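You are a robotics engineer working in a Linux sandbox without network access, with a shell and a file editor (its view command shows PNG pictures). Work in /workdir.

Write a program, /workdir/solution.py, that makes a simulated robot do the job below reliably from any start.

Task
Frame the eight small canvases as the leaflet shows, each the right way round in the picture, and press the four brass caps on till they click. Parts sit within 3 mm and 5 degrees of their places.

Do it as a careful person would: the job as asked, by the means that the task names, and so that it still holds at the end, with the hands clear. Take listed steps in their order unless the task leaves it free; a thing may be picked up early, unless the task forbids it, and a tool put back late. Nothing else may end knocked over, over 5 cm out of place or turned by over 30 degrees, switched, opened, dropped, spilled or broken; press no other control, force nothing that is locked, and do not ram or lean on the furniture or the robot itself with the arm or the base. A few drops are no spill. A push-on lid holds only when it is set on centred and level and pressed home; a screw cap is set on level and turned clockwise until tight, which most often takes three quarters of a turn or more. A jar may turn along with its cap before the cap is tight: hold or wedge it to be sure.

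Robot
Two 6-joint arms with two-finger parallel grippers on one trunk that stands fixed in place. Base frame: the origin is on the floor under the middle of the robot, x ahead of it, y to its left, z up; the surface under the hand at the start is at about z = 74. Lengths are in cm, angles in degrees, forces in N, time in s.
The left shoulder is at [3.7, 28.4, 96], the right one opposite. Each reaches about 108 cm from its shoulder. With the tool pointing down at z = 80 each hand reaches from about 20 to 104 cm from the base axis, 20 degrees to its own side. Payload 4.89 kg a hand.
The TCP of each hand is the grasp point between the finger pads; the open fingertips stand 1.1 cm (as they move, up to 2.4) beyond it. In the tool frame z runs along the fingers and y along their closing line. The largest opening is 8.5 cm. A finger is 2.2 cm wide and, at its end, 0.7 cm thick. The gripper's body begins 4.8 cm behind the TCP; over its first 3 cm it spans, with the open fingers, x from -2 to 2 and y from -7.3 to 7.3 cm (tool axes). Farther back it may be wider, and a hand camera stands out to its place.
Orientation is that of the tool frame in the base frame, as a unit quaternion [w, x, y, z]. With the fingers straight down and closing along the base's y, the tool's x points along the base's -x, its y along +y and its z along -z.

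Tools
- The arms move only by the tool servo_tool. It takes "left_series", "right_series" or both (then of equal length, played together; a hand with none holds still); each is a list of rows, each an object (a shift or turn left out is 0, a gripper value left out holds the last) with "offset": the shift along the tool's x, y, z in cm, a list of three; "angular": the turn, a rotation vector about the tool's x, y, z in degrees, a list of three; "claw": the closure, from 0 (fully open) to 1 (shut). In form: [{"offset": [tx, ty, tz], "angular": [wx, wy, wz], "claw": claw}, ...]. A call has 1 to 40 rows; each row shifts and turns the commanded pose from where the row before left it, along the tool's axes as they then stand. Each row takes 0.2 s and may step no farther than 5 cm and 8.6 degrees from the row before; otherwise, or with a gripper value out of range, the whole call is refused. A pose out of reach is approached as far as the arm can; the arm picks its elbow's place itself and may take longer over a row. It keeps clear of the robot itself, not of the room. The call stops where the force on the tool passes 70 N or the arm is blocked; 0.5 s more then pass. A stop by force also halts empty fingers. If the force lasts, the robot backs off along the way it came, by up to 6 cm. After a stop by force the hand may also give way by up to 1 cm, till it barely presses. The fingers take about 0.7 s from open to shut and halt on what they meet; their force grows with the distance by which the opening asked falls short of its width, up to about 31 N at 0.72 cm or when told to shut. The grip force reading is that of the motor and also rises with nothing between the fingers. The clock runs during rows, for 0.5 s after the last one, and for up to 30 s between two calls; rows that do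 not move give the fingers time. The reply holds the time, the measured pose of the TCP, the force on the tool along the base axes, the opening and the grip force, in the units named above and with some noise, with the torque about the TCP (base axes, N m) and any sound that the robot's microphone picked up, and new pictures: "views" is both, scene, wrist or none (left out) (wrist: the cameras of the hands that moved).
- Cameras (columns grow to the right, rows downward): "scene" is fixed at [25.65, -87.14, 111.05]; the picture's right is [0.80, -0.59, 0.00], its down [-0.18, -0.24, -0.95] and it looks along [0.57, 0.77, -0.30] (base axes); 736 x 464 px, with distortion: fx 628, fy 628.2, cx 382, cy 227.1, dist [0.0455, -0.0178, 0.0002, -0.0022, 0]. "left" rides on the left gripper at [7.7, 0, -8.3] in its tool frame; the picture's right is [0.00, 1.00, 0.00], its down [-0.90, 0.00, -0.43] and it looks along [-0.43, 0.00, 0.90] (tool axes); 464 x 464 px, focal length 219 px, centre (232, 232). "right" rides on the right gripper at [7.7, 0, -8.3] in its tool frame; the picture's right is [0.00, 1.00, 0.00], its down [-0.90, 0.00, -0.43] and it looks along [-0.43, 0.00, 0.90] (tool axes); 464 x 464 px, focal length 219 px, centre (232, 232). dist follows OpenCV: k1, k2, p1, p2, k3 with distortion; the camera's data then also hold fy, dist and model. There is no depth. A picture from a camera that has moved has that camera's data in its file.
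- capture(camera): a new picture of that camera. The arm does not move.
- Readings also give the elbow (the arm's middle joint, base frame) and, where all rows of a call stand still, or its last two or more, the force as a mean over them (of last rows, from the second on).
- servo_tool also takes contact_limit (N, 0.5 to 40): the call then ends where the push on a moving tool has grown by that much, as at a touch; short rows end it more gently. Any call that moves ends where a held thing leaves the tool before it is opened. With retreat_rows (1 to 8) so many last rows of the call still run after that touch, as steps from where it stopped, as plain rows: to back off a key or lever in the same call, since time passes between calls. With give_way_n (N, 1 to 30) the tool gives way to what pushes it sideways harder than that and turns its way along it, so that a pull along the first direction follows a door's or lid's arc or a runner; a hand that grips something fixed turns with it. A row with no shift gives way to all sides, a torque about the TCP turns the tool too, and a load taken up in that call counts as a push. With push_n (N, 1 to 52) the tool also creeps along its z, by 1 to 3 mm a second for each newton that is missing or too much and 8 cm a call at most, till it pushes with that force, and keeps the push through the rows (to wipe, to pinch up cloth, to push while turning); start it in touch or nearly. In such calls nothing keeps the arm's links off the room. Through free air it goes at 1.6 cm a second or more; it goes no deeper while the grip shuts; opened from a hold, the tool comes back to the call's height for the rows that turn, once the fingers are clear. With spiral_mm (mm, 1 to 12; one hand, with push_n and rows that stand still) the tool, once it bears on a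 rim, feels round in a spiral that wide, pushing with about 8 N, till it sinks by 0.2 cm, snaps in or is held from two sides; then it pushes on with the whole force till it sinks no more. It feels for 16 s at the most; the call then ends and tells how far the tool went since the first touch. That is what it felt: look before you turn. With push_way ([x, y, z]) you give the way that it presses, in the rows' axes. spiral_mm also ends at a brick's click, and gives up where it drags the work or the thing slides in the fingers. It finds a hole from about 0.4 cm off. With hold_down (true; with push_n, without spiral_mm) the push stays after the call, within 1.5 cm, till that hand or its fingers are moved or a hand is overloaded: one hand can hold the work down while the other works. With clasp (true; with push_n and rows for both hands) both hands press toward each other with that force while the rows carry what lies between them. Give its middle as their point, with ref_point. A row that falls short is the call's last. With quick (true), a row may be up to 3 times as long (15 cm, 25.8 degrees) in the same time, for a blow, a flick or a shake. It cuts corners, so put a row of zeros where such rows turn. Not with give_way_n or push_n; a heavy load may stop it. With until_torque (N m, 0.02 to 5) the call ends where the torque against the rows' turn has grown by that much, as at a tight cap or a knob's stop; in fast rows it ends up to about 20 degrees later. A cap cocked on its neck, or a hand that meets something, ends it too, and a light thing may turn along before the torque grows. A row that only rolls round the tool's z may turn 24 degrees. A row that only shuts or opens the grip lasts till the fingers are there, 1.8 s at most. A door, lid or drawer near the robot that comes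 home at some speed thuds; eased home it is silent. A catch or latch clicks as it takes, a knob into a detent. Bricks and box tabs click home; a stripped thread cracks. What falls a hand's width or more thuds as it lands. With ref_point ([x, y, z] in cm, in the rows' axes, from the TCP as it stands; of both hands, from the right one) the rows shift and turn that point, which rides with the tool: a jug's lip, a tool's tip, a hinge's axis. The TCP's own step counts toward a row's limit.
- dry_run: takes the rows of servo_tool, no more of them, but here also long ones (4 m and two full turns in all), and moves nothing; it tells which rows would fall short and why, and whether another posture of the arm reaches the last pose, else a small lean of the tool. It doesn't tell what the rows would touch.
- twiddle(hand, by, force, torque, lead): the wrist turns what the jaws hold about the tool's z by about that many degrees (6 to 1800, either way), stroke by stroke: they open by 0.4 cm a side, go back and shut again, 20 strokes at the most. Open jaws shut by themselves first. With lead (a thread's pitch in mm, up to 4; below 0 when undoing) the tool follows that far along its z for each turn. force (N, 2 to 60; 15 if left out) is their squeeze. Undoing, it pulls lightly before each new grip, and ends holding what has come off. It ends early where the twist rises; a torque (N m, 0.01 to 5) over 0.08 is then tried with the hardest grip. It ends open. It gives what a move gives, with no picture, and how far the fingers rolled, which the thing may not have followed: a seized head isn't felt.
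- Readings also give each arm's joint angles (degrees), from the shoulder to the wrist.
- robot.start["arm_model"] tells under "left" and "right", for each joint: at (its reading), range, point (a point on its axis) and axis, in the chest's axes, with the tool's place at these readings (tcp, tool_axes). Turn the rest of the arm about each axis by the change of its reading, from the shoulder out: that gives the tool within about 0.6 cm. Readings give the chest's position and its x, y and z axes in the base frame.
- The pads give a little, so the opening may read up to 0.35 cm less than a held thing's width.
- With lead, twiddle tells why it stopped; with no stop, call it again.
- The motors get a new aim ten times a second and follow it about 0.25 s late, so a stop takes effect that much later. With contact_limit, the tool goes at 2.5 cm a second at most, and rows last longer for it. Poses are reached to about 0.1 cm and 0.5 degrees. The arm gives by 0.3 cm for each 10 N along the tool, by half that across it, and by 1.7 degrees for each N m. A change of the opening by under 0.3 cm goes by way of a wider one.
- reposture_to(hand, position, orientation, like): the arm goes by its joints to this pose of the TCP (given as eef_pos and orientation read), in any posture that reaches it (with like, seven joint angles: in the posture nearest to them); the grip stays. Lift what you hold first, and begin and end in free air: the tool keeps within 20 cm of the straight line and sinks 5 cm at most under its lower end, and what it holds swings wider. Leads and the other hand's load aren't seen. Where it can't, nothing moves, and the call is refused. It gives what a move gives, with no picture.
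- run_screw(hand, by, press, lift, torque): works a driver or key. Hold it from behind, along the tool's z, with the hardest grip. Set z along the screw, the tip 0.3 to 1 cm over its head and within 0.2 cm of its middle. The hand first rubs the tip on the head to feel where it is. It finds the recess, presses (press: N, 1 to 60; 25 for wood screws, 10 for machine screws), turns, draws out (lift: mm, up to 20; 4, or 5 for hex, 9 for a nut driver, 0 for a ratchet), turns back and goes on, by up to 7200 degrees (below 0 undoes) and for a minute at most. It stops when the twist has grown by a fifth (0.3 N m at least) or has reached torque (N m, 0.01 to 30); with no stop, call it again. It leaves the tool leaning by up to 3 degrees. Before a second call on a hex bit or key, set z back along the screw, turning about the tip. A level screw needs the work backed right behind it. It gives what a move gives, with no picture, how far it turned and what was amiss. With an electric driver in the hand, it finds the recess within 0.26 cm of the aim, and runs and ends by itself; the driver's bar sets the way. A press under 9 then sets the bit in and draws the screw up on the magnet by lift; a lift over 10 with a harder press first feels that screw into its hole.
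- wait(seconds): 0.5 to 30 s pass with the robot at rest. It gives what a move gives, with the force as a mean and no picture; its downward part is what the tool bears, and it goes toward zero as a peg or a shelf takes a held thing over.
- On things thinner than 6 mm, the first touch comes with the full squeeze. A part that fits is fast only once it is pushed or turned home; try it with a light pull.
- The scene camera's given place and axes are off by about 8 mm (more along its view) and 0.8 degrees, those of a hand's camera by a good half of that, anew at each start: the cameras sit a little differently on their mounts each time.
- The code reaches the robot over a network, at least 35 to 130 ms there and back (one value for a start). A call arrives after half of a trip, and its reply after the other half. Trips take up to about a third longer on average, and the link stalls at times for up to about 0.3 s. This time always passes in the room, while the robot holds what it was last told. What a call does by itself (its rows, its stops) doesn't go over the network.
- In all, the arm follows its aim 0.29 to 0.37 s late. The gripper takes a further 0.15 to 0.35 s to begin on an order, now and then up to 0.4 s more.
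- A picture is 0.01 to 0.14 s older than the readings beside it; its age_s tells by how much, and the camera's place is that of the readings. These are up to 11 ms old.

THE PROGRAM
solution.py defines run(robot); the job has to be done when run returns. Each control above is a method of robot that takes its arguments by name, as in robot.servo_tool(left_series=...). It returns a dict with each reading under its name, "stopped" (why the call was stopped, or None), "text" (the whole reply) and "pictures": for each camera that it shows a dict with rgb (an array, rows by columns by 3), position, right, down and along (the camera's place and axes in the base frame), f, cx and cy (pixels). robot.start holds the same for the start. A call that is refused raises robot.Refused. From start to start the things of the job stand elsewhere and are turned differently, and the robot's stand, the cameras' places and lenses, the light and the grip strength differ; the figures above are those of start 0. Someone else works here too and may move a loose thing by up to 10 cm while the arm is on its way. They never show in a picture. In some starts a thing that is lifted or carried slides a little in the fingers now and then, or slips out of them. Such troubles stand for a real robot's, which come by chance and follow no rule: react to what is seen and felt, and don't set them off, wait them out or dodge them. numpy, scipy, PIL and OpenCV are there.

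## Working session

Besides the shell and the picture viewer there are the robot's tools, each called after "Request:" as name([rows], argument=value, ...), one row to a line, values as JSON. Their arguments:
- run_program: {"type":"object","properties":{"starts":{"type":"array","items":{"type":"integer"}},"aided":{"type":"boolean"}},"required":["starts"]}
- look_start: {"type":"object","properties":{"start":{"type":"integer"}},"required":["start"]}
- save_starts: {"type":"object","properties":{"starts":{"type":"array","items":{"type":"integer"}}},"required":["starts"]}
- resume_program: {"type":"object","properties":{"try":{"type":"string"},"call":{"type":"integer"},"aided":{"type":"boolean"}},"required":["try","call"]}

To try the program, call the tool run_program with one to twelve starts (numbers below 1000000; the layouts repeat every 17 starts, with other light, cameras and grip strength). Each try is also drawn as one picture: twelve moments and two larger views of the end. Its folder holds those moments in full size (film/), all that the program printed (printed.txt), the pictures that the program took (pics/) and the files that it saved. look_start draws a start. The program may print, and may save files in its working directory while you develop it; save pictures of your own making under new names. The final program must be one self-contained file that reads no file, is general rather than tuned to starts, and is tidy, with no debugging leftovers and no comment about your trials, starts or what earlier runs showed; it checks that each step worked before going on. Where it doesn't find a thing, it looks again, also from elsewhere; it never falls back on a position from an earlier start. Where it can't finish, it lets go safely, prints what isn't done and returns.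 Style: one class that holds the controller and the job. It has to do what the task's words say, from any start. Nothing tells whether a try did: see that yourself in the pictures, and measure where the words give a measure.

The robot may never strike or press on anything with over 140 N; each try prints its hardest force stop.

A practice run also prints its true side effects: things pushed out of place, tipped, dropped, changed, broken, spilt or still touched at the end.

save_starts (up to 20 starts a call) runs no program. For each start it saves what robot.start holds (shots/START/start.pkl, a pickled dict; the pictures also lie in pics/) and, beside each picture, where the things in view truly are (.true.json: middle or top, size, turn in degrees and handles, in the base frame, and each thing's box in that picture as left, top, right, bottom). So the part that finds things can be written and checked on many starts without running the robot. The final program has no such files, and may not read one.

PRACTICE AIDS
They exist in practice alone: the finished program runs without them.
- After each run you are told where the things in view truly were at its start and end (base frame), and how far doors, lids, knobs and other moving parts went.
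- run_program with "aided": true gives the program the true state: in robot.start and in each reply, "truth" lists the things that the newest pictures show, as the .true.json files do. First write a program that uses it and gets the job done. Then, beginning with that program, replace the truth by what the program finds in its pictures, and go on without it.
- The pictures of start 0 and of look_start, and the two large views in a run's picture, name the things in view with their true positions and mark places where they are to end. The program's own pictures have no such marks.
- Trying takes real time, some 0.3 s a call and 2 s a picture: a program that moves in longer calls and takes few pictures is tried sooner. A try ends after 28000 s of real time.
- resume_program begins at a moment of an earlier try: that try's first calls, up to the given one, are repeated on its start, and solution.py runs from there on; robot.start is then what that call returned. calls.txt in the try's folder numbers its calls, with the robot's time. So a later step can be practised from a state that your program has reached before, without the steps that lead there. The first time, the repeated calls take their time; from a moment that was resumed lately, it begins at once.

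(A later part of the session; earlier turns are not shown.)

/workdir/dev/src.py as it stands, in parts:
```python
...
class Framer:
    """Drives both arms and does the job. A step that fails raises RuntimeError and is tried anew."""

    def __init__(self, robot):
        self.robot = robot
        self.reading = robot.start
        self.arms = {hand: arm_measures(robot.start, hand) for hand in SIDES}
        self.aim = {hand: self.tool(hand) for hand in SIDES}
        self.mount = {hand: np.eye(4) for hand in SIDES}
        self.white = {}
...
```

```bash
cd /workdir/runs; for d in 032_*; do echo $d; grep -E 'GIVEUP|RESCUE|TROUBLE|found|Error|END' $d/log.txt | grep -v 'test drop' | sed 's/ err \[[^]]*\]//; s/ t0.0//g; s/ 74.00//g; s/RuntimeError//; s/^ *[0-9]* //; s/\(RESCUE.*cost [-0-9.]*\).*/\1/; s/ rail roll//; s/found //' | cut -c1-90; done
```

```text
032_start43
#171 long 0 (72.29 0.42 76.71 y112.58 t1.1) TRUE [72.3, 0.4] z76.4 y113.0 t1
#173 RESCUE long rail left cost -29.4
#187 long 0 (83.95 36.00 y0.16) TRUE [84.0, 36.0] z74.0 y-180.0 t0
#230 long 90 (84.61 -1.28 75.64 y-126.21 t3.1) TRUE [84.6, -1.4] z74.1 y-126.0 t52
#232 RESCUE long rail right cost -29.0
#246 long 90 (83.91 -8.43 y-179.13) TRUE [83.9, -8.4] z74.0 y-179.0 t90
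#277 long 0 (84.08 49.21 y0.34) TRUE [84.1, 49.2] z74.0 y-180.0 t0
#322 short 0 (76.31 1.72 76.75 y-0.41 t0.2) TRUE [76.3, 1.8] z76.7 y0.0 t0
#324 RESCUE short rail left cost -30.4
#338 short 0 (77.94 -9.06 y0.23) TRUE [77.9, -9.0] z74.0 y0.0 t0
#383 short 0 (73.93 -5.68 y10.20) TRUE [73.9, -5.7] z74.0 y10.0 t0
#417 END real 1383s cpu 198s
032_start49
#186 long 90 (73.49 -21.77 76.16 y-117.32 t7.5) TRUE [73.4, -21.9] z74.0 y63.0 t86
#187 RESCUE long rail right cost -30.0
#201 long 90 (84.19 -33.04 y-179.92) TRUE [84.2, -33.0] z74.0 y0.0 t90
#232 long 0 (83.88 40.10 y0.51) TRUE [84.0, 40.1] z74.0 y0.0 t0
#271 long 0 (89.29 -22.50 y71.55) TRUE [89.3, -22.5] z74.0 y71.0 t0
#330 short 0 (77.23 -17.72 76.92 y166.25 t1.3) TRUE [77.2, -17.7] z76.6 y-14.0 t2
#331 RESCUE short rail right cost -30.4
#345 short 0 (77.94 -26.89 y-0.17) TRUE [77.9, -26.9] z74.0 y0.0 t0
#388 short 0 (76.52 -1.08 76.77 y26.36 t0.3) TRUE [76.5, -1.1] z76.7 y26.0 t0
#389 RESCUE short rail right cost -30.4
#403 short 0 (81.13 -27.02 y0.05) TRUE [81.1, -27.0] z74.0 y0.0 t0
#450 END real 1680s cpu 337s
032_start50
#77 TROUBLE ('it slipped out of the fingers')
#82 yellow roll 0 (76.01 4.88 75.70 y-111.22 t12.2) TRUE [76.1, 5.0] z75.1 y-111.0 t12
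#194 teal roll 0 (96.29 30.28 y-158.49) TRUE [96.3, 30.3] z74.0 y-158.0 t0
#231 long 0 (77.82 -14.08 75.49 y168.24 t4.6) TRUE [78.0, -14.1] z74.0 y168.0 t22
#232 RESCUE long rail right cost -30.4
#246 long 0 (84.05 -18.08 y0.22) TRUE [84.1, -18.1] z74.0 y-180.0 t0
#317 long 0 (80.96 -16.69 y-0.11) TRUE [81.0, -16.7] z74.0 y0.0 t0
#368 short 0 (71.41 -15.68 76.29 y50.57 t12.7) TRUE [71.3, -15.9] z73.5 y50.0 t17
#369 RESCUE short rail right cost -30.4
#375 TROUBLE ('it slipped out of the fingers')
#380 short 0 (77.68 -18.02 y0.73) TRUE [77.7, -18.0] z74.0 y1.0 t0
#396 short 0 (65.85 -5.33 76.80 y104.94 t10.0) TRUE [65.8, -5.1] z74.7 y105.0 t10
#398 RESCUE short rail left cost -30.0
#412 short 0 (77.85 17.99 y0.33) TRUE [77.9, 18.0] z74.0 y-180.0 t0
#485 END real 1604s cpu 200s
032_start53
#138 teal roll 0 (93.99 28.98 y-120.61) TRUE [94.0, 29.0] z74.0 y-121.0 t0
#144 TROUBLE ('it slipped out of the fingers')
#149 teal roll 0 (94.08 28.97 y-121.10) TRUE [94.1, 29.0] z74.0 y-121.0 t0
#181 long 0 (78.61 3.57 76.74 y-0.90 t0.3) TRUE [78.6, 3.6] z76.7 y-1.0 t0
#183 RESCUE long rail left cost -30.4
#197 long 0 (83.99 23.87 y-0.01) TRUE [84.0, 23.9] z74.0 y0.0 t0
#237 long 0 (78.55 1.93 76.76 y177.38 t0.3) TRUE [78.5, 2.0] z76.7 y-3.0 t0
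#239 RESCUE long rail left cost -30.4
#253 long 0 (83.83 23.92 y0.09) TRUE [83.9, 23.9] z74.0 y0.0 t0
#292 TROUBLE ('it slipped out of the fingers')
#297 short 0 (75.22 -33.53 y177.43) TRUE [75.2, -33.5] z74.0 y-2.0 t0
#313 short 90 (70.35 -24.17 75.16 y43.99 t6.0) TRUE [70.4, -24.1] z73.8 y44.0 t80
#314 RESCUE short rail right cost -30.4
#328 short 90 (78.06 -24.00 y-0.30) TRUE [78.0, -24.0] z74.0 y0.0 t90
#345 short 90 (77.96 -54.03 y0.00) TRUE [77.9, -54.0] z74.0 y0.0 t90
#362 short 0 (78.00 -52.15 y179.81) TRUE [78.0, -52.1] z74.0 y0.0 t0
#421 END real 1565s cpu 342s
032_start54
#181 long 0 (81.65 -1.95 76.60 y90.36 t1.3) TRUE [81.6, -2.0] z76.4 y90.0 t1
#182 RESCUE long rail right cost -30.4
#196 long 0 (84.00 -33.03 y0.26) TRUE [84.0, -33.0] z74.0 y0.0 t0
#234 long 0 (80.05 -3.99 76.61 y74.97 t0.7) TRUE [80.0, -4.0] z76.4 y-105.0 t1
#236 RESCUE long rail right cost -30.4
#241 TROUBLE ('it slipped out of the fingers')
#246 long 0 (86.51 -9.05 y2.70) TRUE [86.5, -9.1] z74.0 y-177.0 t0
#285 short 0 (76.05 3.47 77.10 y8.46 t2.6) TRUE [76.1, 3.5] z76.6 y9.0 t3
#286 RESCUE short rail right cost -30.4
#300 short 0 (81.01 -8.99 y-0.12) TRUE [81.0, -9.0] z74.0 y0.0 t0
#343 short 0 (74.53 5.13 77.18 y17.00 t2.6) TRUE [74.6, 5.1] z76.6 y17.0 t3
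#345 RESCUE short rail right cost -30.4
#359 short 0 (84.06 -8.98 y-0.35) TRUE [84.0, -9.0] z74.0 y0.0 t0
#387 END real 1497s cpu 324s
032_start56
#200 long 0 (79.22 -11.19 76.74 y166.84 t0.3) TRUE [79.3, -11.2] z76.7 y167.0 t0
#201 RESCUE long rail right cost -30.4
#215 long 0 (84.05 -51.04 y-0.03) TRUE [84.1, -51.1] z74.0 y180.0 t0
#221 long 0 (75.78 -51.15 y-0.03) TRUE [75.8, -51.2] z74.0 y180.0 t0
#262 long 0 (80.09 -6.19 76.69 y167.33 t0.2) TRUE [80.1, -6.2] z76.7 y-13.0 t0
#263 RESCUE long rail right cost -30.4
#277 long 0 (84.09 -50.82 y0.25) TRUE [84.2, -50.8] z74.0 y0.0 t0
#314 short 0 (68.21 -16.30 77.41 y67.97 t3.6) TRUE [68.3, -16.2] z76.6 y68.0 t4
#315 RESCUE short rail right cost -30.4
#329 short 0 (78.03 -42.03 y0.15) TRUE [78.0, -42.1] z74.0 y0.0 t0
#371 short 0 (92.37 -15.26 76.44 y54.82 t13.4) TRUE [92.5, -15.1] z73.5 y55.0 t21
#372 RESCUE short rail right cost -29.0
#386 short 0 (81.02 -30.08 y-0.27) TRUE [81.1, -30.1] z74.0 y0.0 t0
#413 END real 1623s cpu 350s
```

```bash
cd /workdir/dev; cp exp.py exp_raildrop.py; : > exp.py; sh mk.sh; mkdir -p bak/v032; cp a_head.py b_geo.py c_vis.py d_ctl.py e_job.py src.py bak/v032/; cp src.py /workdir/solution.py; cd /workdir; python -c "import solution; print('imports')"; awk 'length>120' solution.py; wc -l solution.py; grep -n 'import\|open(\|pickle\|print(' solution.py; ls runs | tail -3; df -h /workdir | tail -1
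```

```text
imports
1753 solution.py
6:from copy import copy
7:from itertools import product
8:from types import SimpleNamespace
10:import cv2
11:import numpy as np
12:from scipy.spatial import ConvexHull, cKDTree
13:from scipy.spatial.transform import Rotation
1706:            print(f'{name}: {trouble}')
1749:        print('Not fitted: ' + ', '.join(missing) if missing else 'The picture is framed and all four caps clicked.')
032_start53
032_start54
032_start56
/dev/vda        252G   16G   66G  20% /
```

Request:
run_program(starts=[59,60,61,62,63,64,65,66,67,68,69,70])

```text
start 59: the program ran to its end; ended at 709 s after 334 calls; force stops 0; side effects: none; picture: runs/033_start59/film.png
truly, at the start (base frame, cm): backing board middle [83.3, -2.3, 76.2], turned -94.0 degrees; blue mini canvas middle [81.6, 41.6, 74.8], turned 75.0 degrees; yellow mini canvas middle [69.8, 22.5, 74.8], turned 86.0 degrees; orange mini canvas middle [94.2, 31.4, 74.8], turned -55.0 degrees; purple mini canvas middle [80.7, 18.5, 74.8], turned 90.0 degrees; teal mini canvas middle [97.3, 18.8, 74.8], turned -93.0 degrees; green mini canvas middle [71.3, 39.6, 74.8], turned -9.0 degrees; brown mini canvas middle [67.1, 29.6, 74.8], turned 91.0 degrees; red mini canvas middle [80.4, 30.5, 74.8], turned 150.0 degrees; long frame rail middle [82.0, -21.5, 75.2], turned 1.0 degrees; long frame rail middle [81.1, -27.0, 75.2], turned 0.0 degrees; short frame rail middle [78.1, -34.0, 75.2], turned 7.0 degrees; short frame rail middle [86.1, -50.2, 75.2], turned 8.0 degrees; corner cap middle [99.7, -25.8, 74.8], turned -89.0 degrees; corner cap middle [96.3, -36.8, 74.8], turned 0.0 degrees; corner cap middle [107.2, -36.1, 74.8], turned -180.0 degrees
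truly, at the end (base frame, cm): backing board middle [76.5, -2.7, 76.2], turned -91.0 degrees; blue mini canvas middle [81.1, 6.8, 75.9], turned -91.0 degrees; yellow mini canvas middle [81.0, 0.3, 75.9], turned -91.0 degrees; orange mini canvas middle [80.8, -6.0, 75.9], turned -91.0 degrees; purple mini canvas middle [80.6, -12.5, 75.9], turned -91.0 degrees; teal mini canvas middle [72.3, 7.0, 75.9], turned -91.0 degrees; green mini canvas middle [72.0, 0.5, 75.9], turned -91.0 degrees; brown mini canvas middle [72.0, -5.9, 75.9], turned -92.0 degrees; red mini canvas middle [71.7, -12.2, 75.9], turned -91.0 degrees; long frame rail middle [87.0, -3.0, 76.3], turned 89.0 degrees; long frame rail middle [65.9, -2.4, 76.3], turned 89.0 degrees; short frame rail middle [76.0, -17.3, 76.3], turned -1.0 degrees; short frame rail middle [76.7, 11.8, 76.3], turned -1.0 degrees; corner cap middle [87.3, 11.4, 78.4], turned -60.0 degrees; corner cap middle [66.3, 12.0, 78.4], turned 38.0 degrees; corner cap middle [65.6, -16.9, 78.4], turned -165.0 degrees
The picture is framed and all four caps clicked.

start 60: the program ran to its end; ended at 716 s after 352 calls; force stops 0; side effects: none; picture: runs/033_start60/film.png
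truly, at the start (base frame, cm): backing board middle [79.8, 13.5, 76.2], turned -88.0 degrees; blue mini canvas middle [93.8, 57.6, 74.8], turned 46.0 degrees; yellow mini canvas middle [69.6, 35.6, 74.8], turned -73.0 degrees; orange mini canvas middle [96.9, 45.7, 74.8], turned 100.0 degrees; purple mini canvas middle [79.4, 37.2, 74.8], turned -5.0 degrees; teal mini canvas middle [95.5, 35.3, 74.8], turned -82.0 degrees; green mini canvas middle [75.0, 68.4, 74.8], turned 31.0 degrees; brown mini canvas middle [69.8, 49.3, 74.8], turned 78.0 degrees; red mini canvas middle [81.3, 49.9, 74.8], turned -59.0 degrees; long frame rail middle [81.1, -6.8, 75.2], turned 1.0 degrees; long frame rail middle [86.9, -11.2, 75.2], turned 0.0 degrees; short frame rail middle [74.7, -16.3, 75.2], turned -3.0 degrees; short frame rail middle [74.2, -34.1, 75.2], turned -83.0 degrees; corner cap middle [89.8, -18.7, 74.8], turned -64.0 degrees; corner cap middle [85.8, -28.3, 74.8], turned 14.0 degrees; corner cap middle [105.3, -9.9, 74.8], turned -158.0 degrees
truly, at the end (base frame, cm): backing board middle [75.7, 12.5, 76.2], turned -88.0 degrees; blue mini canvas middle [79.9, 22.3, 75.9], turned -88.0 degrees; yellow mini canvas middle [80.1, 15.8, 75.9], turned -88.0 degrees; orange mini canvas middle [80.2, 9.4, 75.9], turned -88.0 degrees; purple mini canvas middle [80.5, 3.0, 75.9], turned -88.0 degrees; teal mini canvas middle [71.0, 22.0, 75.9], turned -88.0 degrees; green mini canvas middle [71.2, 15.5, 75.9], turned -88.0 degrees; brown mini canvas middle [71.4, 9.1, 75.9], turned -88.0 degrees; red mini canvas middle [71.5, 2.7, 75.9], turned -88.0 degrees; long frame rail middle [65.1, 12.1, 76.3], turned 92.0 degrees; long frame rail middle [86.3, 12.7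, 76.3], turned -88.0 degrees; short frame rail middle [75.3, 27.0, 76.3], turned 2.0 degrees; short frame rail middle [76.1, -2.1, 76.3], turned 2.0 degrees; corner cap middle [64.7, 26.6, 78.4], turned -28.0 degrees; corner cap middle [65.6, -2.3, 78.4], turned 37.0 degrees; corner cap middle [85.8, 27.2, 78.4], turned -140.0 degrees
green: it slipped out of the fingers
The picture is framed and all four caps clicked.

start 61: the program ran to its end; ended at 778 s after 416 calls; force stops 0; side effects: none; picture: runs/033_start61/film.png
truly, at the start (base frame, cm): backing board middle [84.7, 8.7, 76.2], turned 100.0 degrees; blue mini canvas middle [87.0, 56.1, 74.8], turned -146.0 degrees; yellow mini canvas middle [65.6, 30.9, 74.8], turned 172.0 degrees; orange mini canvas middle [95.3, 41.5, 74.8], turned 5.0 degrees; purple mini canvas middle [82.1, 32.5, 74.8], turned 168.0 degrees; teal mini canvas middle [95.6, 31.6, 74.8], turned -106.0 degrees; green mini canvas middle [74.6, 58.1, 74.8], turned -18.0 degrees; brown mini canvas middle [72.0, 45.6, 74.8], turned -3.0 degrees; red mini canvas middle [85.5, 43.7, 74.8], turned -96.0 degrees; long frame rail middle [90.2, -12.5, 75.2], turned 1.0 degrees; long frame rail middle [78.9, -17.8, 75.2], turned -5.0 degrees; short frame rail middle [106.1, -33.9, 75.2], turned 82.0 degrees; short frame rail middle [80.4, -32.4, 75.2], turned 135.0 degrees; corner cap middle [96.9, -21.6, 74.8], turned -98.0 degrees; corner cap middle [96.2, -40.1, 74.8], turned 97.0 degrees; corner cap middle [100.8, -20.7, 74.8], turned -160.0 degrees
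truly, at the end (base frame, cm): backing board middle [77.7, -13.2, 76.2], turned 94.0 degrees; blue mini canvas middle [81.3, -3.2, 75.9], turned -86.0 degrees; yellow mini canvas middle [81.8, -9.6, 75.9], turned -86.0 degrees; orange mini canvas middle [82.3, -16.0, 75.9], turned -86.0 degrees; purple mini canvas middle [83.0, -22.4, 75.9], turned -86.0 degrees; teal mini canvas middle [72.6, -4.0, 75.9], turned -86.0 degrees; green mini canvas middle [73.1, -10.3, 75.9], turned -86.0 degrees; brown mini canvas middle [73.6, -16.7, 75.9], turned -87.0 degrees; red mini canvas middle [74.0, -23.1, 75.9], turned -86.0 degrees; long frame rail middle [67.2, -14.0, 76.3], turned 94.0 degrees; long frame rail middle [88.3, -12.5, 76.3], turned -85.0 degrees; short frame rail middle [76.5, 1.3, 76.3], turned 4.0 degrees; short frame rail middle [78.8, -27.6, 76.3], turned -176.0 degrees; corner cap middle [89.4, -26.8, 78.4], turned -99.0 degrees; corner cap middle [87.1, 2.0, 78.4], turned 127.0 degrees; corner cap middle [66.1, 0.4, 78.4], turned -134.0 degrees
The picture is framed and all four caps clicked.

start 62: the program ran to its end; ended at 721 s after 347 calls; force stops 0; side effects: none; picture: runs/033_start62/film.png
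truly, at the start (base frame, cm): backing board middle [83.8, 7.0, 76.2], turned -88.0 degrees; blue mini canvas middle [89.3, 50.1, 74.8], turned -34.0 degrees; yellow mini canvas middle [70.1, 29.1, 74.8], turned 95.0 degrees; orange mini canvas middle [91.1, 38.2, 74.8], turned -54.0 degrees; purple mini canvas middle [81.8, 28.3, 74.8], turned 98.0 degrees; teal mini canvas middle [94.6, 28.8, 74.8], turned -107.0 degrees; green mini canvas middle [75.4, 46.3, 74.8], turned -77.0 degrees; brown mini canvas middle [67.1, 36.5, 74.8], turned 88.0 degrees; red mini canvas middle [79.3, 37.4, 74.8], turned -71.0 degrees; long frame rail middle [84.7, -15.5, 75.2], turned 5.0 degrees; long frame rail middle [80.6, -21.3, 75.2], turned -4.0 degrees; short frame rail middle [102.6, -40.9, 75.2], turned 3.0 degrees; short frame rail middle [78.0, -45.6, 75.2], turned -19.0 degrees; corner cap middle [104.2, -24.6, 74.8], turned -81.0 degrees; corner cap middle [83.3, -27.8, 74.8], turned -11.0 degrees; corner cap middle [89.9, -29.9, 74.8], turned -59.0 degrees
truly, at the end (base frame, cm): backing board middle [75.9, 4.4, 76.2], turned -87.0 degrees; blue mini canvas middle [79.9, 14.3, 75.9], turned -87.0 degrees; yellow mini canvas middle [80.1, 7.8, 75.9], turned -87.0 degrees; orange mini canvas middle [80.4, 1.4, 75.9], turned -87.0 degrees; purple mini canvas middle [80.8, -5.0, 75.9], turned -87.0 degrees; teal mini canvas middle [71.0, 13.9, 75.9], turned -87.0 degrees; green mini canvas middle [71.2, 7.4, 75.9], turned -87.0 degrees; brown mini canvas middle [71.6, 1.0, 75.9], turned -87.0 degrees; red mini canvas middle [71.9, -5.4, 75.9], turned -87.0 degrees; long frame rail middle [65.3, 3.9, 76.3], turned 93.0 degrees; long frame rail middle [86.5, 5.0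, 76.3], turned 93.0 degrees; short frame rail middle [76.6, -10.1, 76.3], turned 3.0 degrees; short frame rail middle [75.1, 18.9, 76.3], turned 3.0 degrees; corner cap middle [87.1, -9.5, 78.4], turned -74.0 degrees; corner cap middle [66.0, -10.5, 78.4], turned 1.0 degrees; corner cap middle [64.6, 18.4, 78.4], turned -36.0 degrees
The picture is framed and all four caps clicked.

start 63: the program ran to its end; ended at 716 s after 353 calls; force stops 0; side effects: none; picture: runs/033_start63/film.png
truly, at the start (base frame, cm): backing board middle [86.0, 3.3, 76.2], turned 95.0 degrees; blue mini canvas middle [77.2, 47.4, 74.8], turned -18.0 degrees; yellow mini canvas middle [68.9, 25.2, 74.8], turned 95.0 degrees; orange mini canvas middle [90.5, 43.0, 74.8], turned 82.0 degrees; purple mini canvas middle [79.4, 26.7, 74.8], turned -110.0 degrees; teal mini canvas middle [98.1, 25.8, 74.8], turned -77.0 degrees; green mini canvas middle [80.3, 61.4, 74.8], turned -25.0 degrees; brown mini canvas middle [67.2, 34.5, 74.8], turned 88.0 degrees; red mini canvas middle [78.4, 37.4, 74.8], turned -109.0 degrees; long frame rail middle [80.5, -16.8, 75.2], turned -3.0 degrees; long frame rail middle [78.6, -22.5, 75.2], turned -5.0 degrees; short frame rail middle [78.1, -29.4, 75.2], turned 3.0 degrees; short frame rail middle [73.8, -44.5, 75.2], turned 113.0 degrees; corner cap middle [98.1, -25.3, 74.8], turned 92.0 degrees; corner cap middle [103.2, -26.9, 74.8], turned -166.0 degrees; corner cap middle [97.8, -35.3, 74.8], turned 24.0 degrees
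truly, at the end (base frame, cm): backing board middle [75.8, 2.9, 76.2], turned 92.0 degrees; blue mini canvas middle [79.9, 12.7, 75.9], turned -88.0 degrees; yellow mini canvas middle [80.2, 6.2, 75.9], turned -88.0 degrees; orange mini canvas middle [80.4, -0.1, 75.9], turned -88.0 degrees; purple mini canvas middle [80.7, -6.5, 75.9], turned -88.0 degrees; teal mini canvas middle [71.0, 12.3, 75.9], turned -88.0 degrees; green mini canvas middle [71.2, 5.9, 75.9], turned -88.0 degrees; brown mini canvas middle [71.5, -0.5, 75.9], turned -88.0 degrees; red mini canvas middle [71.7, -6.9, 75.9], turned -88.0 degrees; long frame rail middle [65.2, 2.5, 76.3], turned 92.0 degrees; long frame rail middle [86.4, 3.3, 76.3], turned 92.0 degrees; short frame rail middle [75.1, 17.4, 76.3], turned 2.0 degrees; short frame rail middle [76.3, -11.6, 76.3], turned -178.0 degrees; corner cap middle [64.7, 16.9, 78.4], turned 125.0 degrees; corner cap middle [85.7, 17.8, 78.4], turned -138.0 degrees; corner cap middle [86.9, -11.1, 78.4], turned 40.0 degrees
purple: it slipped out of the fingers
yellow: it slipped out of the fingers
The picture is framed and all four caps clicked.

start 64: the program ran to its end; ended at 674 s after 327 calls; force stops 0; side effects: none; picture: runs/033_start64/film.png
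truly, at the start (base frame, cm): backing board middle [86.3, 7.4, 76.2], turned -93.0 degrees; blue mini canvas middle [82.6, 51.6, 74.8], turned -9.0 degrees; yellow mini canvas middle [68.9, 29.8, 74.8], turned -123.0 degrees; orange mini canvas middle [95.8, 42.2, 74.8], turned 99.0 degrees; purple mini canvas middle [82.5, 29.0, 74.8], turned 79.0 degrees; teal mini canvas middle [100.9, 29.7, 74.8], turned -63.0 degrees; green mini canvas middle [71.8, 51.5, 74.8], turned -160.0 degrees; brown mini canvas middle [69.5, 40.6, 74.8], turned -73.0 degrees; red mini canvas middle [81.8, 41.0, 74.8], turned -57.0 degrees; long frame rail middle [78.7, -13.4, 75.2], turned 0.0 degrees; long frame rail middle [81.4, -18.4, 75.2], turned -3.0 degrees; short frame rail middle [75.6, -26.5, 75.2], turned -13.0 degrees; short frame rail middle [72.3, -38.3, 75.2], turned -23.0 degrees; corner cap middle [92.0, -24.1, 74.8], turned -103.0 degrees; corner cap middle [89.8, -39.9, 74.8], turned -160.0 degrees; corner cap middle [94.1, -31.4, 74.8], turned 27.0 degrees
truly, at the end (base frame, cm): backing board middle [75.3, 5.0, 76.2], turned -89.0 degrees; blue mini canvas middle [79.7, 14.7, 75.9], turned -89.0 degrees; yellow mini canvas middle [79.7, 8.2, 75.9], turned -89.0 degrees; orange mini canvas middle [79.9, 1.9, 75.9], turned -89.0 degrees; purple mini canvas middle [80.0, -4.5, 75.9], turned -89.0 degrees; teal mini canvas middle [70.8, 14.6, 75.9], turned -89.0 degrees; green mini canvas middle [70.8, 8.2, 75.9], turned -89.0 degrees; brown mini canvas middle [71.0, 1.7, 75.9], turned -89.0 degrees; red mini canvas middle [71.1, -4.7, 75.9], turned -89.0 degrees; long frame rail middle [86.0, 5.3, 76.3], turned -89.0 degrees; long frame rail middle [64.7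, 4.8, 76.3], turned 91.0 degrees; short frame rail middle [75.6, -9.4, 76.3], turned 1.0 degrees; short frame rail middle [75.0, 19.5, 76.3], turned 1.0 degrees; corner cap middle [86.1, -9.2, 78.4], turned -93.0 degrees; corner cap middle [64.5, 19.3, 78.4], turned -115.0 degrees; corner cap middle [65.0, -9.6, 78.4], turned 46.0 degrees
The picture is framed and all four caps clicked.

start 65: the program ran to its end; ended at 689 s after 340 calls; force stops 0; side effects: none; picture: runs/033_start65/film.png
truly, at the start (base frame, cm): backing board middle [82.5, -5.9, 76.2], turned -104.0 degrees; blue mini canvas middle [77.3, 41.8, 74.8], turned -14.0 degrees; yellow mini canvas middle [70.0, 16.5, 74.8], turned 86.0 degrees; orange mini canvas middle [97.2, 35.1, 74.8], turned 159.0 degrees; purple mini canvas middle [80.1, 18.1, 74.8], turned 95.0 degrees; teal mini canvas middle [92.4, 20.5, 74.8], turned -110.0 degrees; green mini canvas middle [67.3, 42.6, 74.8], turned 67.0 degrees; brown mini canvas middle [69.0, 28.6, 74.8], turned -155.0 degrees; red mini canvas middle [82.2, 30.2, 74.8], turned -62.0 degrees; long frame rail middle [87.0, -27.7, 75.2], turned 0.0 degrees; long frame rail middle [79.7, -31.7, 75.2], turned -1.0 degrees; short frame rail middle [75.4, -39.5, 75.2], turned 5.0 degrees; short frame rail middle [81.9, -51.3, 75.2], turned -168.0 degrees; corner cap middle [90.4, -37.7, 74.8], turned -86.0 degrees; corner cap middle [95.0, -41.1, 74.8], turned -88.0 degrees; corner cap middle [108.7, -35.1, 74.8], turned 122.0 degrees
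truly, at the end (base frame, cm): backing board middle [76.7, -6.4, 76.2], turned -89.0 degrees; blue mini canvas middle [81.0, 3.4, 75.9], turned -89.0 degrees; yellow mini canvas middle [81.1, -3.1, 75.9], turned -89.0 degrees; orange mini canvas middle [81.3, -9.5, 75.9], turned -89.0 degrees; purple mini canvas middle [81.4, -15.9, 75.9], turned -89.0 degrees; teal mini canvas middle [72.0, 3.1, 75.9], turned -89.0 degrees; green mini canvas middle [72.2, -3.3, 75.9], turned -89.0 degrees; brown mini canvas middle [72.3, -9.7, 75.9], turned -89.0 degrees; red mini canvas middle [72.4, -16.1, 75.9], turned -88.0 degrees; long frame rail middle [87.3, -6.1, 76.3], turned 91.0 degrees; long frame rail middle [66.1, -6.7, 76.3], turned 91.0 degrees; short frame rail middle [77.0, -20.9, 76.3], turned 1.0 degrees; short frame rail middle [76.4, 8.1, 76.3], turned -179.0 degrees; corner cap middle [65.8, 7.8, 78.4], turned -52.0 degrees; corner cap middle [66.5, -21.1, 78.4], turned -70.0 degrees; corner cap middle [86.9, 8.3, 78.4], turned -172.0 degrees
The picture is framed and all four caps clicked.

start 66: the program ran to its end; ended at 698 s after 352 calls; force stops 0; side effects: none; picture: runs/033_start66/film.png
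truly, at the start (base frame, cm): backing board middle [81.0, -5.0, 76.2], turned -90.0 degrees; blue mini canvas middle [83.8, 48.2, 74.8], turned 173.0 degrees; yellow mini canvas middle [71.6, 17.1, 74.8], turned 116.0 degrees; orange mini canvas middle [94.4, 30.2, 74.8], turned -154.0 degrees; purple mini canvas middle [85.8, 21.2, 74.8], turned 84.0 degrees; teal mini canvas middle [98.9, 7.5, 74.8], turned 37.0 degrees; green mini canvas middle [71.6, 42.3, 74.8], turned 131.0 degrees; brown mini canvas middle [70.9, 25.6, 74.8], turned 98.0 degrees; red mini canvas middle [81.8, 30.7, 74.8], turned -90.0 degrees; long frame rail middle [88.2, -24.8, 75.2], turned 3.0 degrees; long frame rail middle [79.5, -32.0, 75.2], turned 8.0 degrees; short frame rail middle [75.1, -38.7, 75.2], turned -5.0 degrees; short frame rail middle [75.7, -44.4, 75.2], turned 6.0 degrees; corner cap middle [96.5, -41.7, 74.8], turned 29.0 degrees; corner cap middle [90.0, -52.6, 74.8], turned 142.0 degrees; corner cap middle [102.7, -33.8, 74.8], turned 122.0 degrees
truly, at the end (base frame, cm): backing board middle [77.1, -5.2, 76.2], turned -90.0 degrees; blue mini canvas middle [81.5, 4.5, 75.9], turned -90.0 degrees; yellow mini canvas middle [81.6, -2.0, 75.9], turned -90.0 degrees; orange mini canvas middle [81.7, -8.5, 75.9], turned -90.0 degrees; purple mini canvas middle [81.7, -14.9, 75.9], turned -90.0 degrees; teal mini canvas middle [72.7, 4.4, 75.9], turned -90.0 degrees; green mini canvas middle [72.7, -2.1, 75.9], turned -90.0 degrees; brown mini canvas middle [72.7, -8.5, 75.9], turned -90.0 degrees; red mini canvas middle [72.7, -14.9, 75.9], turned -90.0 degrees; long frame rail middle [87.8, -5.2, 76.3], turned 90.0 degrees; long frame rail middle [66.5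, -5.3, 76.3], turned 90.0 degrees; short frame rail middle [77.0, 9.3, 76.3], turned 0.0 degrees; short frame rail middle [77.2, -19.7, 76.3], turned 0.0 degrees; corner cap middle [66.7, -19.7, 78.4], turned 43.0 degrees; corner cap middle [66.5, 9.2, 78.4], turned -171.0 degrees; corner cap middle [87.8, -19.6, 78.4], turned 131.0 degrees
The picture is framed and all four caps clicked.

start 67: the program ran to its end; ended at 817 s after 367 calls; force stops 0; side effects: none; picture: runs/033_start67/film.png
truly, at the start (base frame, cm): backing board middle [80.5, 1.7, 76.2], turned -168.0 degrees; blue mini canvas middle [96.3, 50.3, 74.8], turned 57.0 degrees; yellow mini canvas middle [66.3, 23.0, 74.8], turned -4.0 degrees; orange mini canvas middle [96.2, 37.1, 74.8], turned 101.0 degrees; purple mini canvas middle [76.7, 25.9, 74.8], turned 64.0 degrees; teal mini canvas middle [92.8, 26.4, 74.8], turned -155.0 degrees; green mini canvas middle [81.0, 45.2, 74.8], turned 70.0 degrees; brown mini canvas middle [70.2, 41.7, 74.8], turned -61.0 degrees; red mini canvas middle [82.0, 34.9, 74.8], turned -85.0 degrees; long frame rail middle [83.9, -18.2, 75.2], turned -179.0 degrees; long frame rail middle [82.0, -22.5, 75.2], turned -1.0 degrees; short frame rail middle [76.6, -27.0, 75.2], turned 2.0 degrees; short frame rail middle [81.6, -45.5, 75.2], turned -54.0 degrees; corner cap middle [96.2, -30.5, 74.8], turned -97.0 degrees; corner cap middle [94.3, -46.2, 74.8], turned -66.0 degrees; corner cap middle [101.3, -26.1, 74.8], turned -119.0 degrees
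truly, at the end (base frame, cm): backing board middle [80.0, -15.3, 76.2], turned -177.0 degrees; blue mini canvas middle [89.9, -19.2, 75.9], turned -177.0 degrees; yellow mini canvas middle [83.4, -19.5, 75.9], turned -177.0 degrees; orange mini canvas middle [77.0, -19.9, 75.9], turned -177.0 degrees; purple mini canvas middle [70.6, -20.3, 75.9], turned -177.0 degrees; teal mini canvas middle [89.2, -10.3, 75.9], turned -177.0 degrees; green mini canvas middle [82.9, -10.6, 75.9], turned -177.0 degrees; brown mini canvas middle [76.5, -11.1, 75.9], turned -178.0 degrees; red mini canvas middle [70.2, -11.4, 75.9], turned -177.0 degrees; long frame rail middle [80.6, -25.8, 76.3], turned -177.0 degrees; long frame rail middle [79.4, -4.7, 76.3], turned 3.0 degrees; short frame rail middle [65.5, -16.1, 76.3], turned 93.0 degrees; short frame rail middle [94.4, -14.4, 76.3], turned 93.0 degrees; corner cap middle [64.9, -5.6, 78.4], turned -77.0 degrees; corner cap middle [93.8, -4.0, 78.4], turned -50.0 degrees; corner cap middle [95.0, -25.0, 78.4], turned -121.0 degrees
The picture is framed and all four caps clicked.

start 68: the program ran to its end; ended at 2843 s after 1156 calls; force stops 0; side effects: none; picture: runs/033_start68/film.png
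truly, at the start (base frame, cm): backing board middle [81.3, -1.7, 76.2], turned -88.0 degrees; blue mini canvas middle [76.7, 50.5, 74.8], turned -102.0 degrees; yellow mini canvas middle [70.0, 21.1, 74.8], turned -154.0 degrees; orange mini canvas middle [92.0, 33.7, 74.8], turned 83.0 degrees; purple mini canvas middle [82.1, 18.7, 74.8], turned 86.0 degrees; teal mini canvas middle [93.6, 23.0, 74.8], turned -74.0 degrees; green mini canvas middle [66.3, 50.7, 74.8], turned -116.0 degrees; brown mini canvas middle [77.9, 41.0, 74.8], turned -63.0 degrees; red mini canvas middle [81.2, 30.7, 74.8], turned -99.0 degrees; long frame rail middle [82.0, -22.1, 75.2], turned 2.0 degrees; long frame rail middle [80.8, -28.0, 75.2], turned -1.0 degrees; short frame rail middle [77.5, -35.0, 75.2], turned -5.0 degrees; short frame rail middle [73.4, -46.7, 75.2], turned -141.0 degrees; corner cap middle [92.7, -31.9, 74.8], turned -74.0 degrees; corner cap middle [88.1, -42.2, 74.8], turned -53.0 degrees; corner cap middle [109.0, -34.3, 74.8], turned 73.0 degrees
truly, at the end (base frame, cm): backing board middle [86.7, 3.9, 76.2], turned -77.0 degrees; blue mini canvas middle [89.0, 14.1, 75.9], turned -77.0 degrees; yellow mini canvas middle [90.4, 7.9, 75.9], turned -77.0 degrees; orange mini canvas middle [91.7, 1.7, 75.9], turned -77.0 degrees; purple mini canvas middle [93.1, -4.6, 75.9], turned -77.0 degrees; teal mini canvas middle [80.3, 12.3, 75.9], turned -77.0 degrees; green mini canvas middle [81.6, 5.9, 75.9], turned -77.0 degrees; brown mini canvas middle [83.0, -0.3, 75.9], turned -77.0 degrees; red mini canvas middle [84.5, -6.5, 75.9], turned -77.0 degrees; long frame rail middle [76.4, 1.5, 76.3], turned 103.0 degrees; long frame rail middle [81.2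, 27.1, 76.7], turned -30.0 degrees; short frame rail middle [77.5, -35.0, 75.2], turned -5.0 degrees; short frame rail middle [73.4, -46.7, 75.2], turned -141.0 degrees; corner cap middle [92.7, -31.9, 74.8], turned -74.0 degrees; corner cap middle [88.1, -42.2, 74.8], turned -53.0 degrees; corner cap middle [109.0, -34.3, 74.8], turned 73.0 degrees
green: it slipped out of the fingers
long rail: it would not go home
long rail: it slipped out of the fingers
Not fitted: long rail, short rail, short rail, cap, cap, cap, cap

start 69: the program ran to its end; ended at 1013 s after 468 calls; force stops 0; side effects: corner cap1 on the floor; picture: runs/033_start69/film.png
truly, at the start (base frame, cm): backing board middle [84.3, -4.0, 76.2], turned -154.0 degrees; blue mini canvas middle [80.8, 34.4, 74.8], turned -95.0 degrees; yellow mini canvas middle [69.5, 17.5, 74.8], turned 87.0 degrees; orange mini canvas middle [92.7, 35.4, 74.8], turned -88.0 degrees; purple mini canvas middle [79.5, 18.5, 74.8], turned 78.0 degrees; teal mini canvas middle [94.3, 20.8, 74.8], turned -89.0 degrees; green mini canvas middle [78.6, 47.7, 74.8], turned -159.0 degrees; brown mini canvas middle [66.8, 27.1, 74.8], turned 49.0 degrees; red mini canvas middle [84.1, 27.0, 74.8], turned -97.0 degrees; long frame rail middle [86.4, -24.6, 75.2], turned -1.0 degrees; long frame rail middle [87.5, -29.6, 75.2], turned -3.0 degrees; short frame rail middle [76.7, -37.7, 75.2], turned 2.0 degrees; short frame rail middle [77.3, -51.5, 75.2], turned -47.0 degrees; corner cap middle [95.2, -35.1, 74.8], turned -80.0 degrees; corner cap middle [90.2, -44.4, 74.8], turned 52.0 degrees; corner cap middle [94.6, -39.5, 74.8], turned -7.0 degrees
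truly, at the end (base frame, cm): backing board middle [79.4, -7.9, 76.2], turned 179.0 degrees; blue mini canvas middle [88.9, -12.6, 75.9], turned 179.0 degrees; yellow mini canvas middle [82.6, -12.5, 75.9], turned 179.0 degrees; orange mini canvas middle [76.1, -12.3, 75.9], turned 179.0 degrees; purple mini canvas middle [69.7, -12.3, 75.9], turned 179.0 degrees; teal mini canvas middle [89.1, -3.6, 75.9], turned 179.0 degrees; green mini canvas middle [82.7, -3.5, 75.9], turned 179.0 degrees; brown mini canvas middle [76.4, -3.4, 75.9], turned 179.0 degrees; red mini canvas middle [69.8, -3.3, 75.9], turned 179.0 degrees; long frame rail middle [79.2, -18.5, 76.3], turned -1.0 degrees; long frame rail middle [79.6, 2.7, 76.3], turned -1.0 degrees; short frame rail middle [93.9, -8.1, 76.3], turned 89.0 degrees; short frame rail middle [64.9, -7.7, 76.3], turned 89.0 degrees; corner cap middle [93.7, -18.7, 78.4], turned -68.0 degrees; corner cap middle [65.1, 2.8, 78.4], turned 17.0 degrees; corner cap middle [64.8, -18.3, 78.4], turned 146.0 degrees
cap: it slipped out of the fingers
cap: it is nowhere to be seen
cap: it is nowhere to be seen
Not fitted: cap

start 70: the program ran to its end; ended at 738 s after 383 calls; force stops 0; side effects: none; picture: runs/033_start70/film.png
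truly, at the start (base frame, cm): backing board middle [78.6, 3.0, 76.2], turned -13.0 degrees; blue mini canvas middle [79.0, 45.0, 74.8], turned 116.0 degrees; yellow mini canvas middle [70.3, 26.3, 74.8], turned 106.0 degrees; orange mini canvas middle [95.3, 36.6, 74.8], turned -178.0 degrees; purple mini canvas middle [81.2, 24.8, 74.8], turned 75.0 degrees; teal mini canvas middle [95.9, 24.2, 74.8], turned -116.0 degrees; green mini canvas middle [68.8, 52.3, 74.8], turned 28.0 degrees; brown mini canvas middle [68.4, 38.0, 74.8], turned -48.0 degrees; red mini canvas middle [86.0, 33.7, 74.8], turned -82.0 degrees; long frame rail middle [80.2, -16.8, 75.2], turned -9.0 degrees; long frame rail middle [79.5, -25.8, 75.2], turned -10.0 degrees; short frame rail middle [75.0, -33.5, 75.2], turned 0.0 degrees; short frame rail middle [72.3, -49.6, 75.2], turned -48.0 degrees; corner cap middle [86.6, -42.0, 74.8], turned -160.0 degrees; corner cap middle [84.1, -48.5, 74.8], turned 70.0 degrees; corner cap middle [92.3, -40.2, 74.8], turned 115.0 degrees
truly, at the end (base frame, cm): backing board middle [78.9, 2.9, 76.2], turned -12.0 degrees; blue mini canvas middle [70.4, 9.2, 75.9], turned -12.0 degrees; yellow mini canvas middle [76.7, 8.0, 75.9], turned -12.0 degrees; orange mini canvas middle [83.0, 6.5, 75.9], turned -12.0 degrees; purple mini canvas middle [89.2, 5.3, 75.9], turned -12.0 degrees; teal mini canvas middle [68.6, 0.5, 75.9], turned -12.0 degrees; green mini canvas middle [74.9, -0.8, 75.9], turned -12.0 degrees; brown mini canvas middle [81.2, -2.1, 75.9], turned -12.0 degrees; red mini canvas middle [87.4, -3.5, 75.9], turned -12.0 degrees; long frame rail middle [76.7, -7.5, 76.3], turned -12.0 degrees; long frame rail middle [81.1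, 13.3, 76.3], turned -12.0 degrees; short frame rail middle [64.7, 5.9, 76.3], turned 78.0 degrees; short frame rail middle [93.1, -0.2, 76.3], turned -102.0 degrees; corner cap middle [90.9, -10.4, 78.4], turned -128.0 degrees; corner cap middle [62.6, -4.5, 78.4], turned 100.0 degrees; corner cap middle [66.9, 16.2, 78.4], turned 167.0 degrees
long rail: it slipped out of the fingers
The picture is framed and all four caps clicked.
```

```bash
cd /workdir/runs/033_start68; ls pics/*.png | wc -l; awk 'NR%40==0' calls.txt | tr '\n' ';'; echo; ls film; cd ../033_start69; ls film; cmp /workdir/solution.py /workdir/dev/src.py && echo same
```

```text
371
40 135.7 s servo_tool;80 222.1 s servo_tool;120 294.4 s servo_tool;160 372.2 s servo_tool;200 444.1 s servo_tool;240 503.0 s servo_tool;280 550.3 s servo_tool;320 656.3 s servo_tool;360 736.9 s servo_tool;400 842.8 s servo_tool;440 943.6 s servo_tool;480 1024.3 s servo_tool;520 1131.5 s servo_tool;560 1227.5 s servo_tool;600 1306.4 s servo_tool;640 1396.6 s servo_tool;680 1472.8 s servo_tool;720 1557.7 s servo_tool;760 1643.8 s servo_tool;800 1722.4 s servo_tool;840 1808.9 s servo_tool;880 1963.1 s servo_tool;920 2117.9 s servo_tool;960 2241.8 s servo_tool;1000 2396.7 s servo_tool;1040 2551.8 s servo_tool;1080 2664.0 s servo_tool;1120 2772.7 s servo_tool;
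00_0s.png
01_52s.png
02_142s.png
03_253s.png
04_401s.png
05_641s.png
06_976s.png
07_1201s.png
08_1486s.png
09_1954s.png
10_2408s.png
11_2843s.png
00_0s.png
01_36s.png
02_66s.png
03_138s.png
04_175s.png
05_251s.png
06_316s.png
07_446s.png
08_555s.png
09_761s.png
10_892s.png
11_1013s.png
same
```

View /workdir/runs/033_start68/film.png

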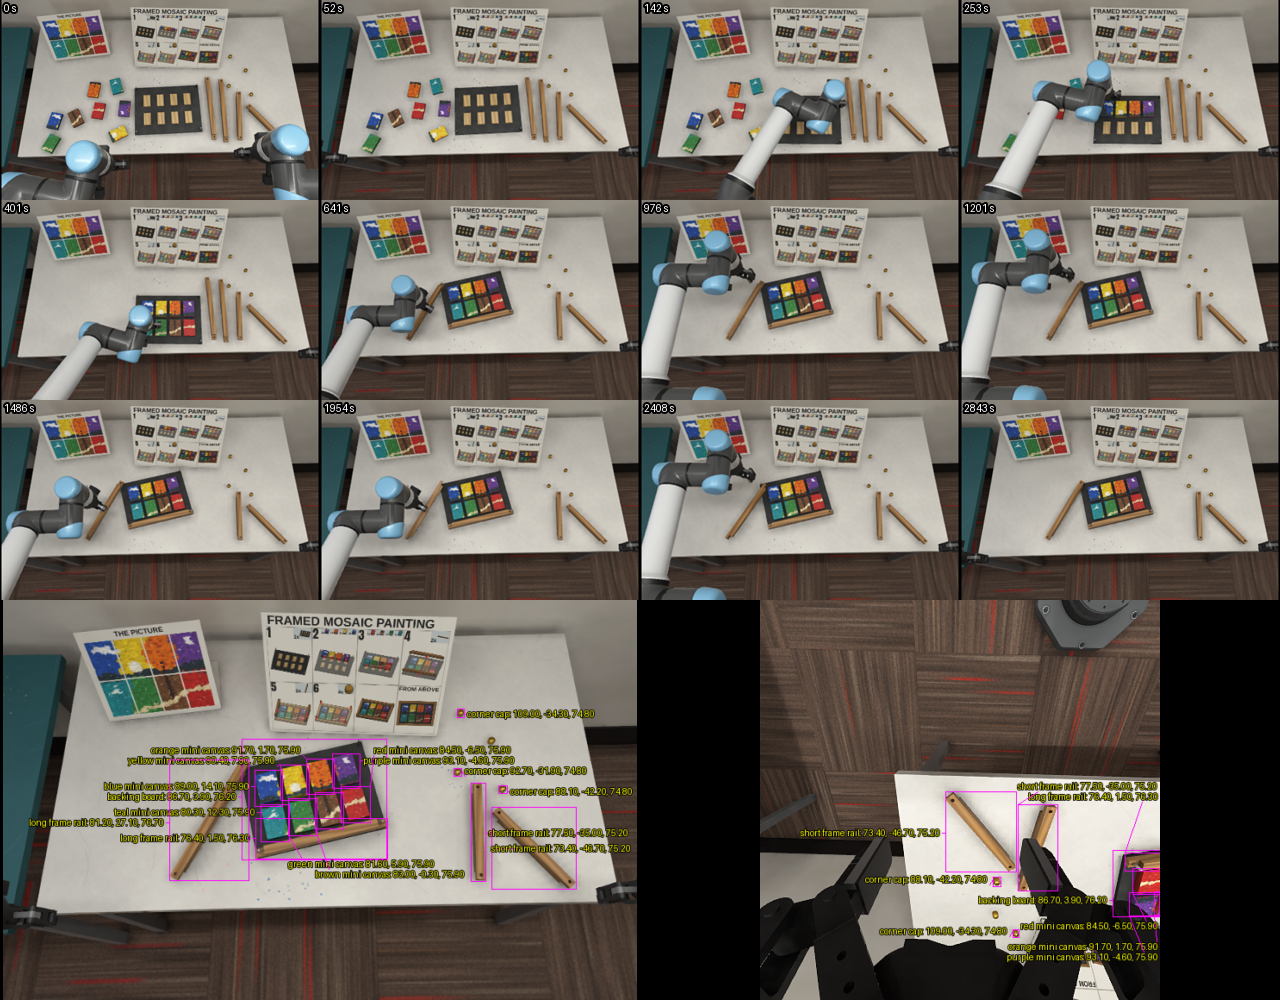

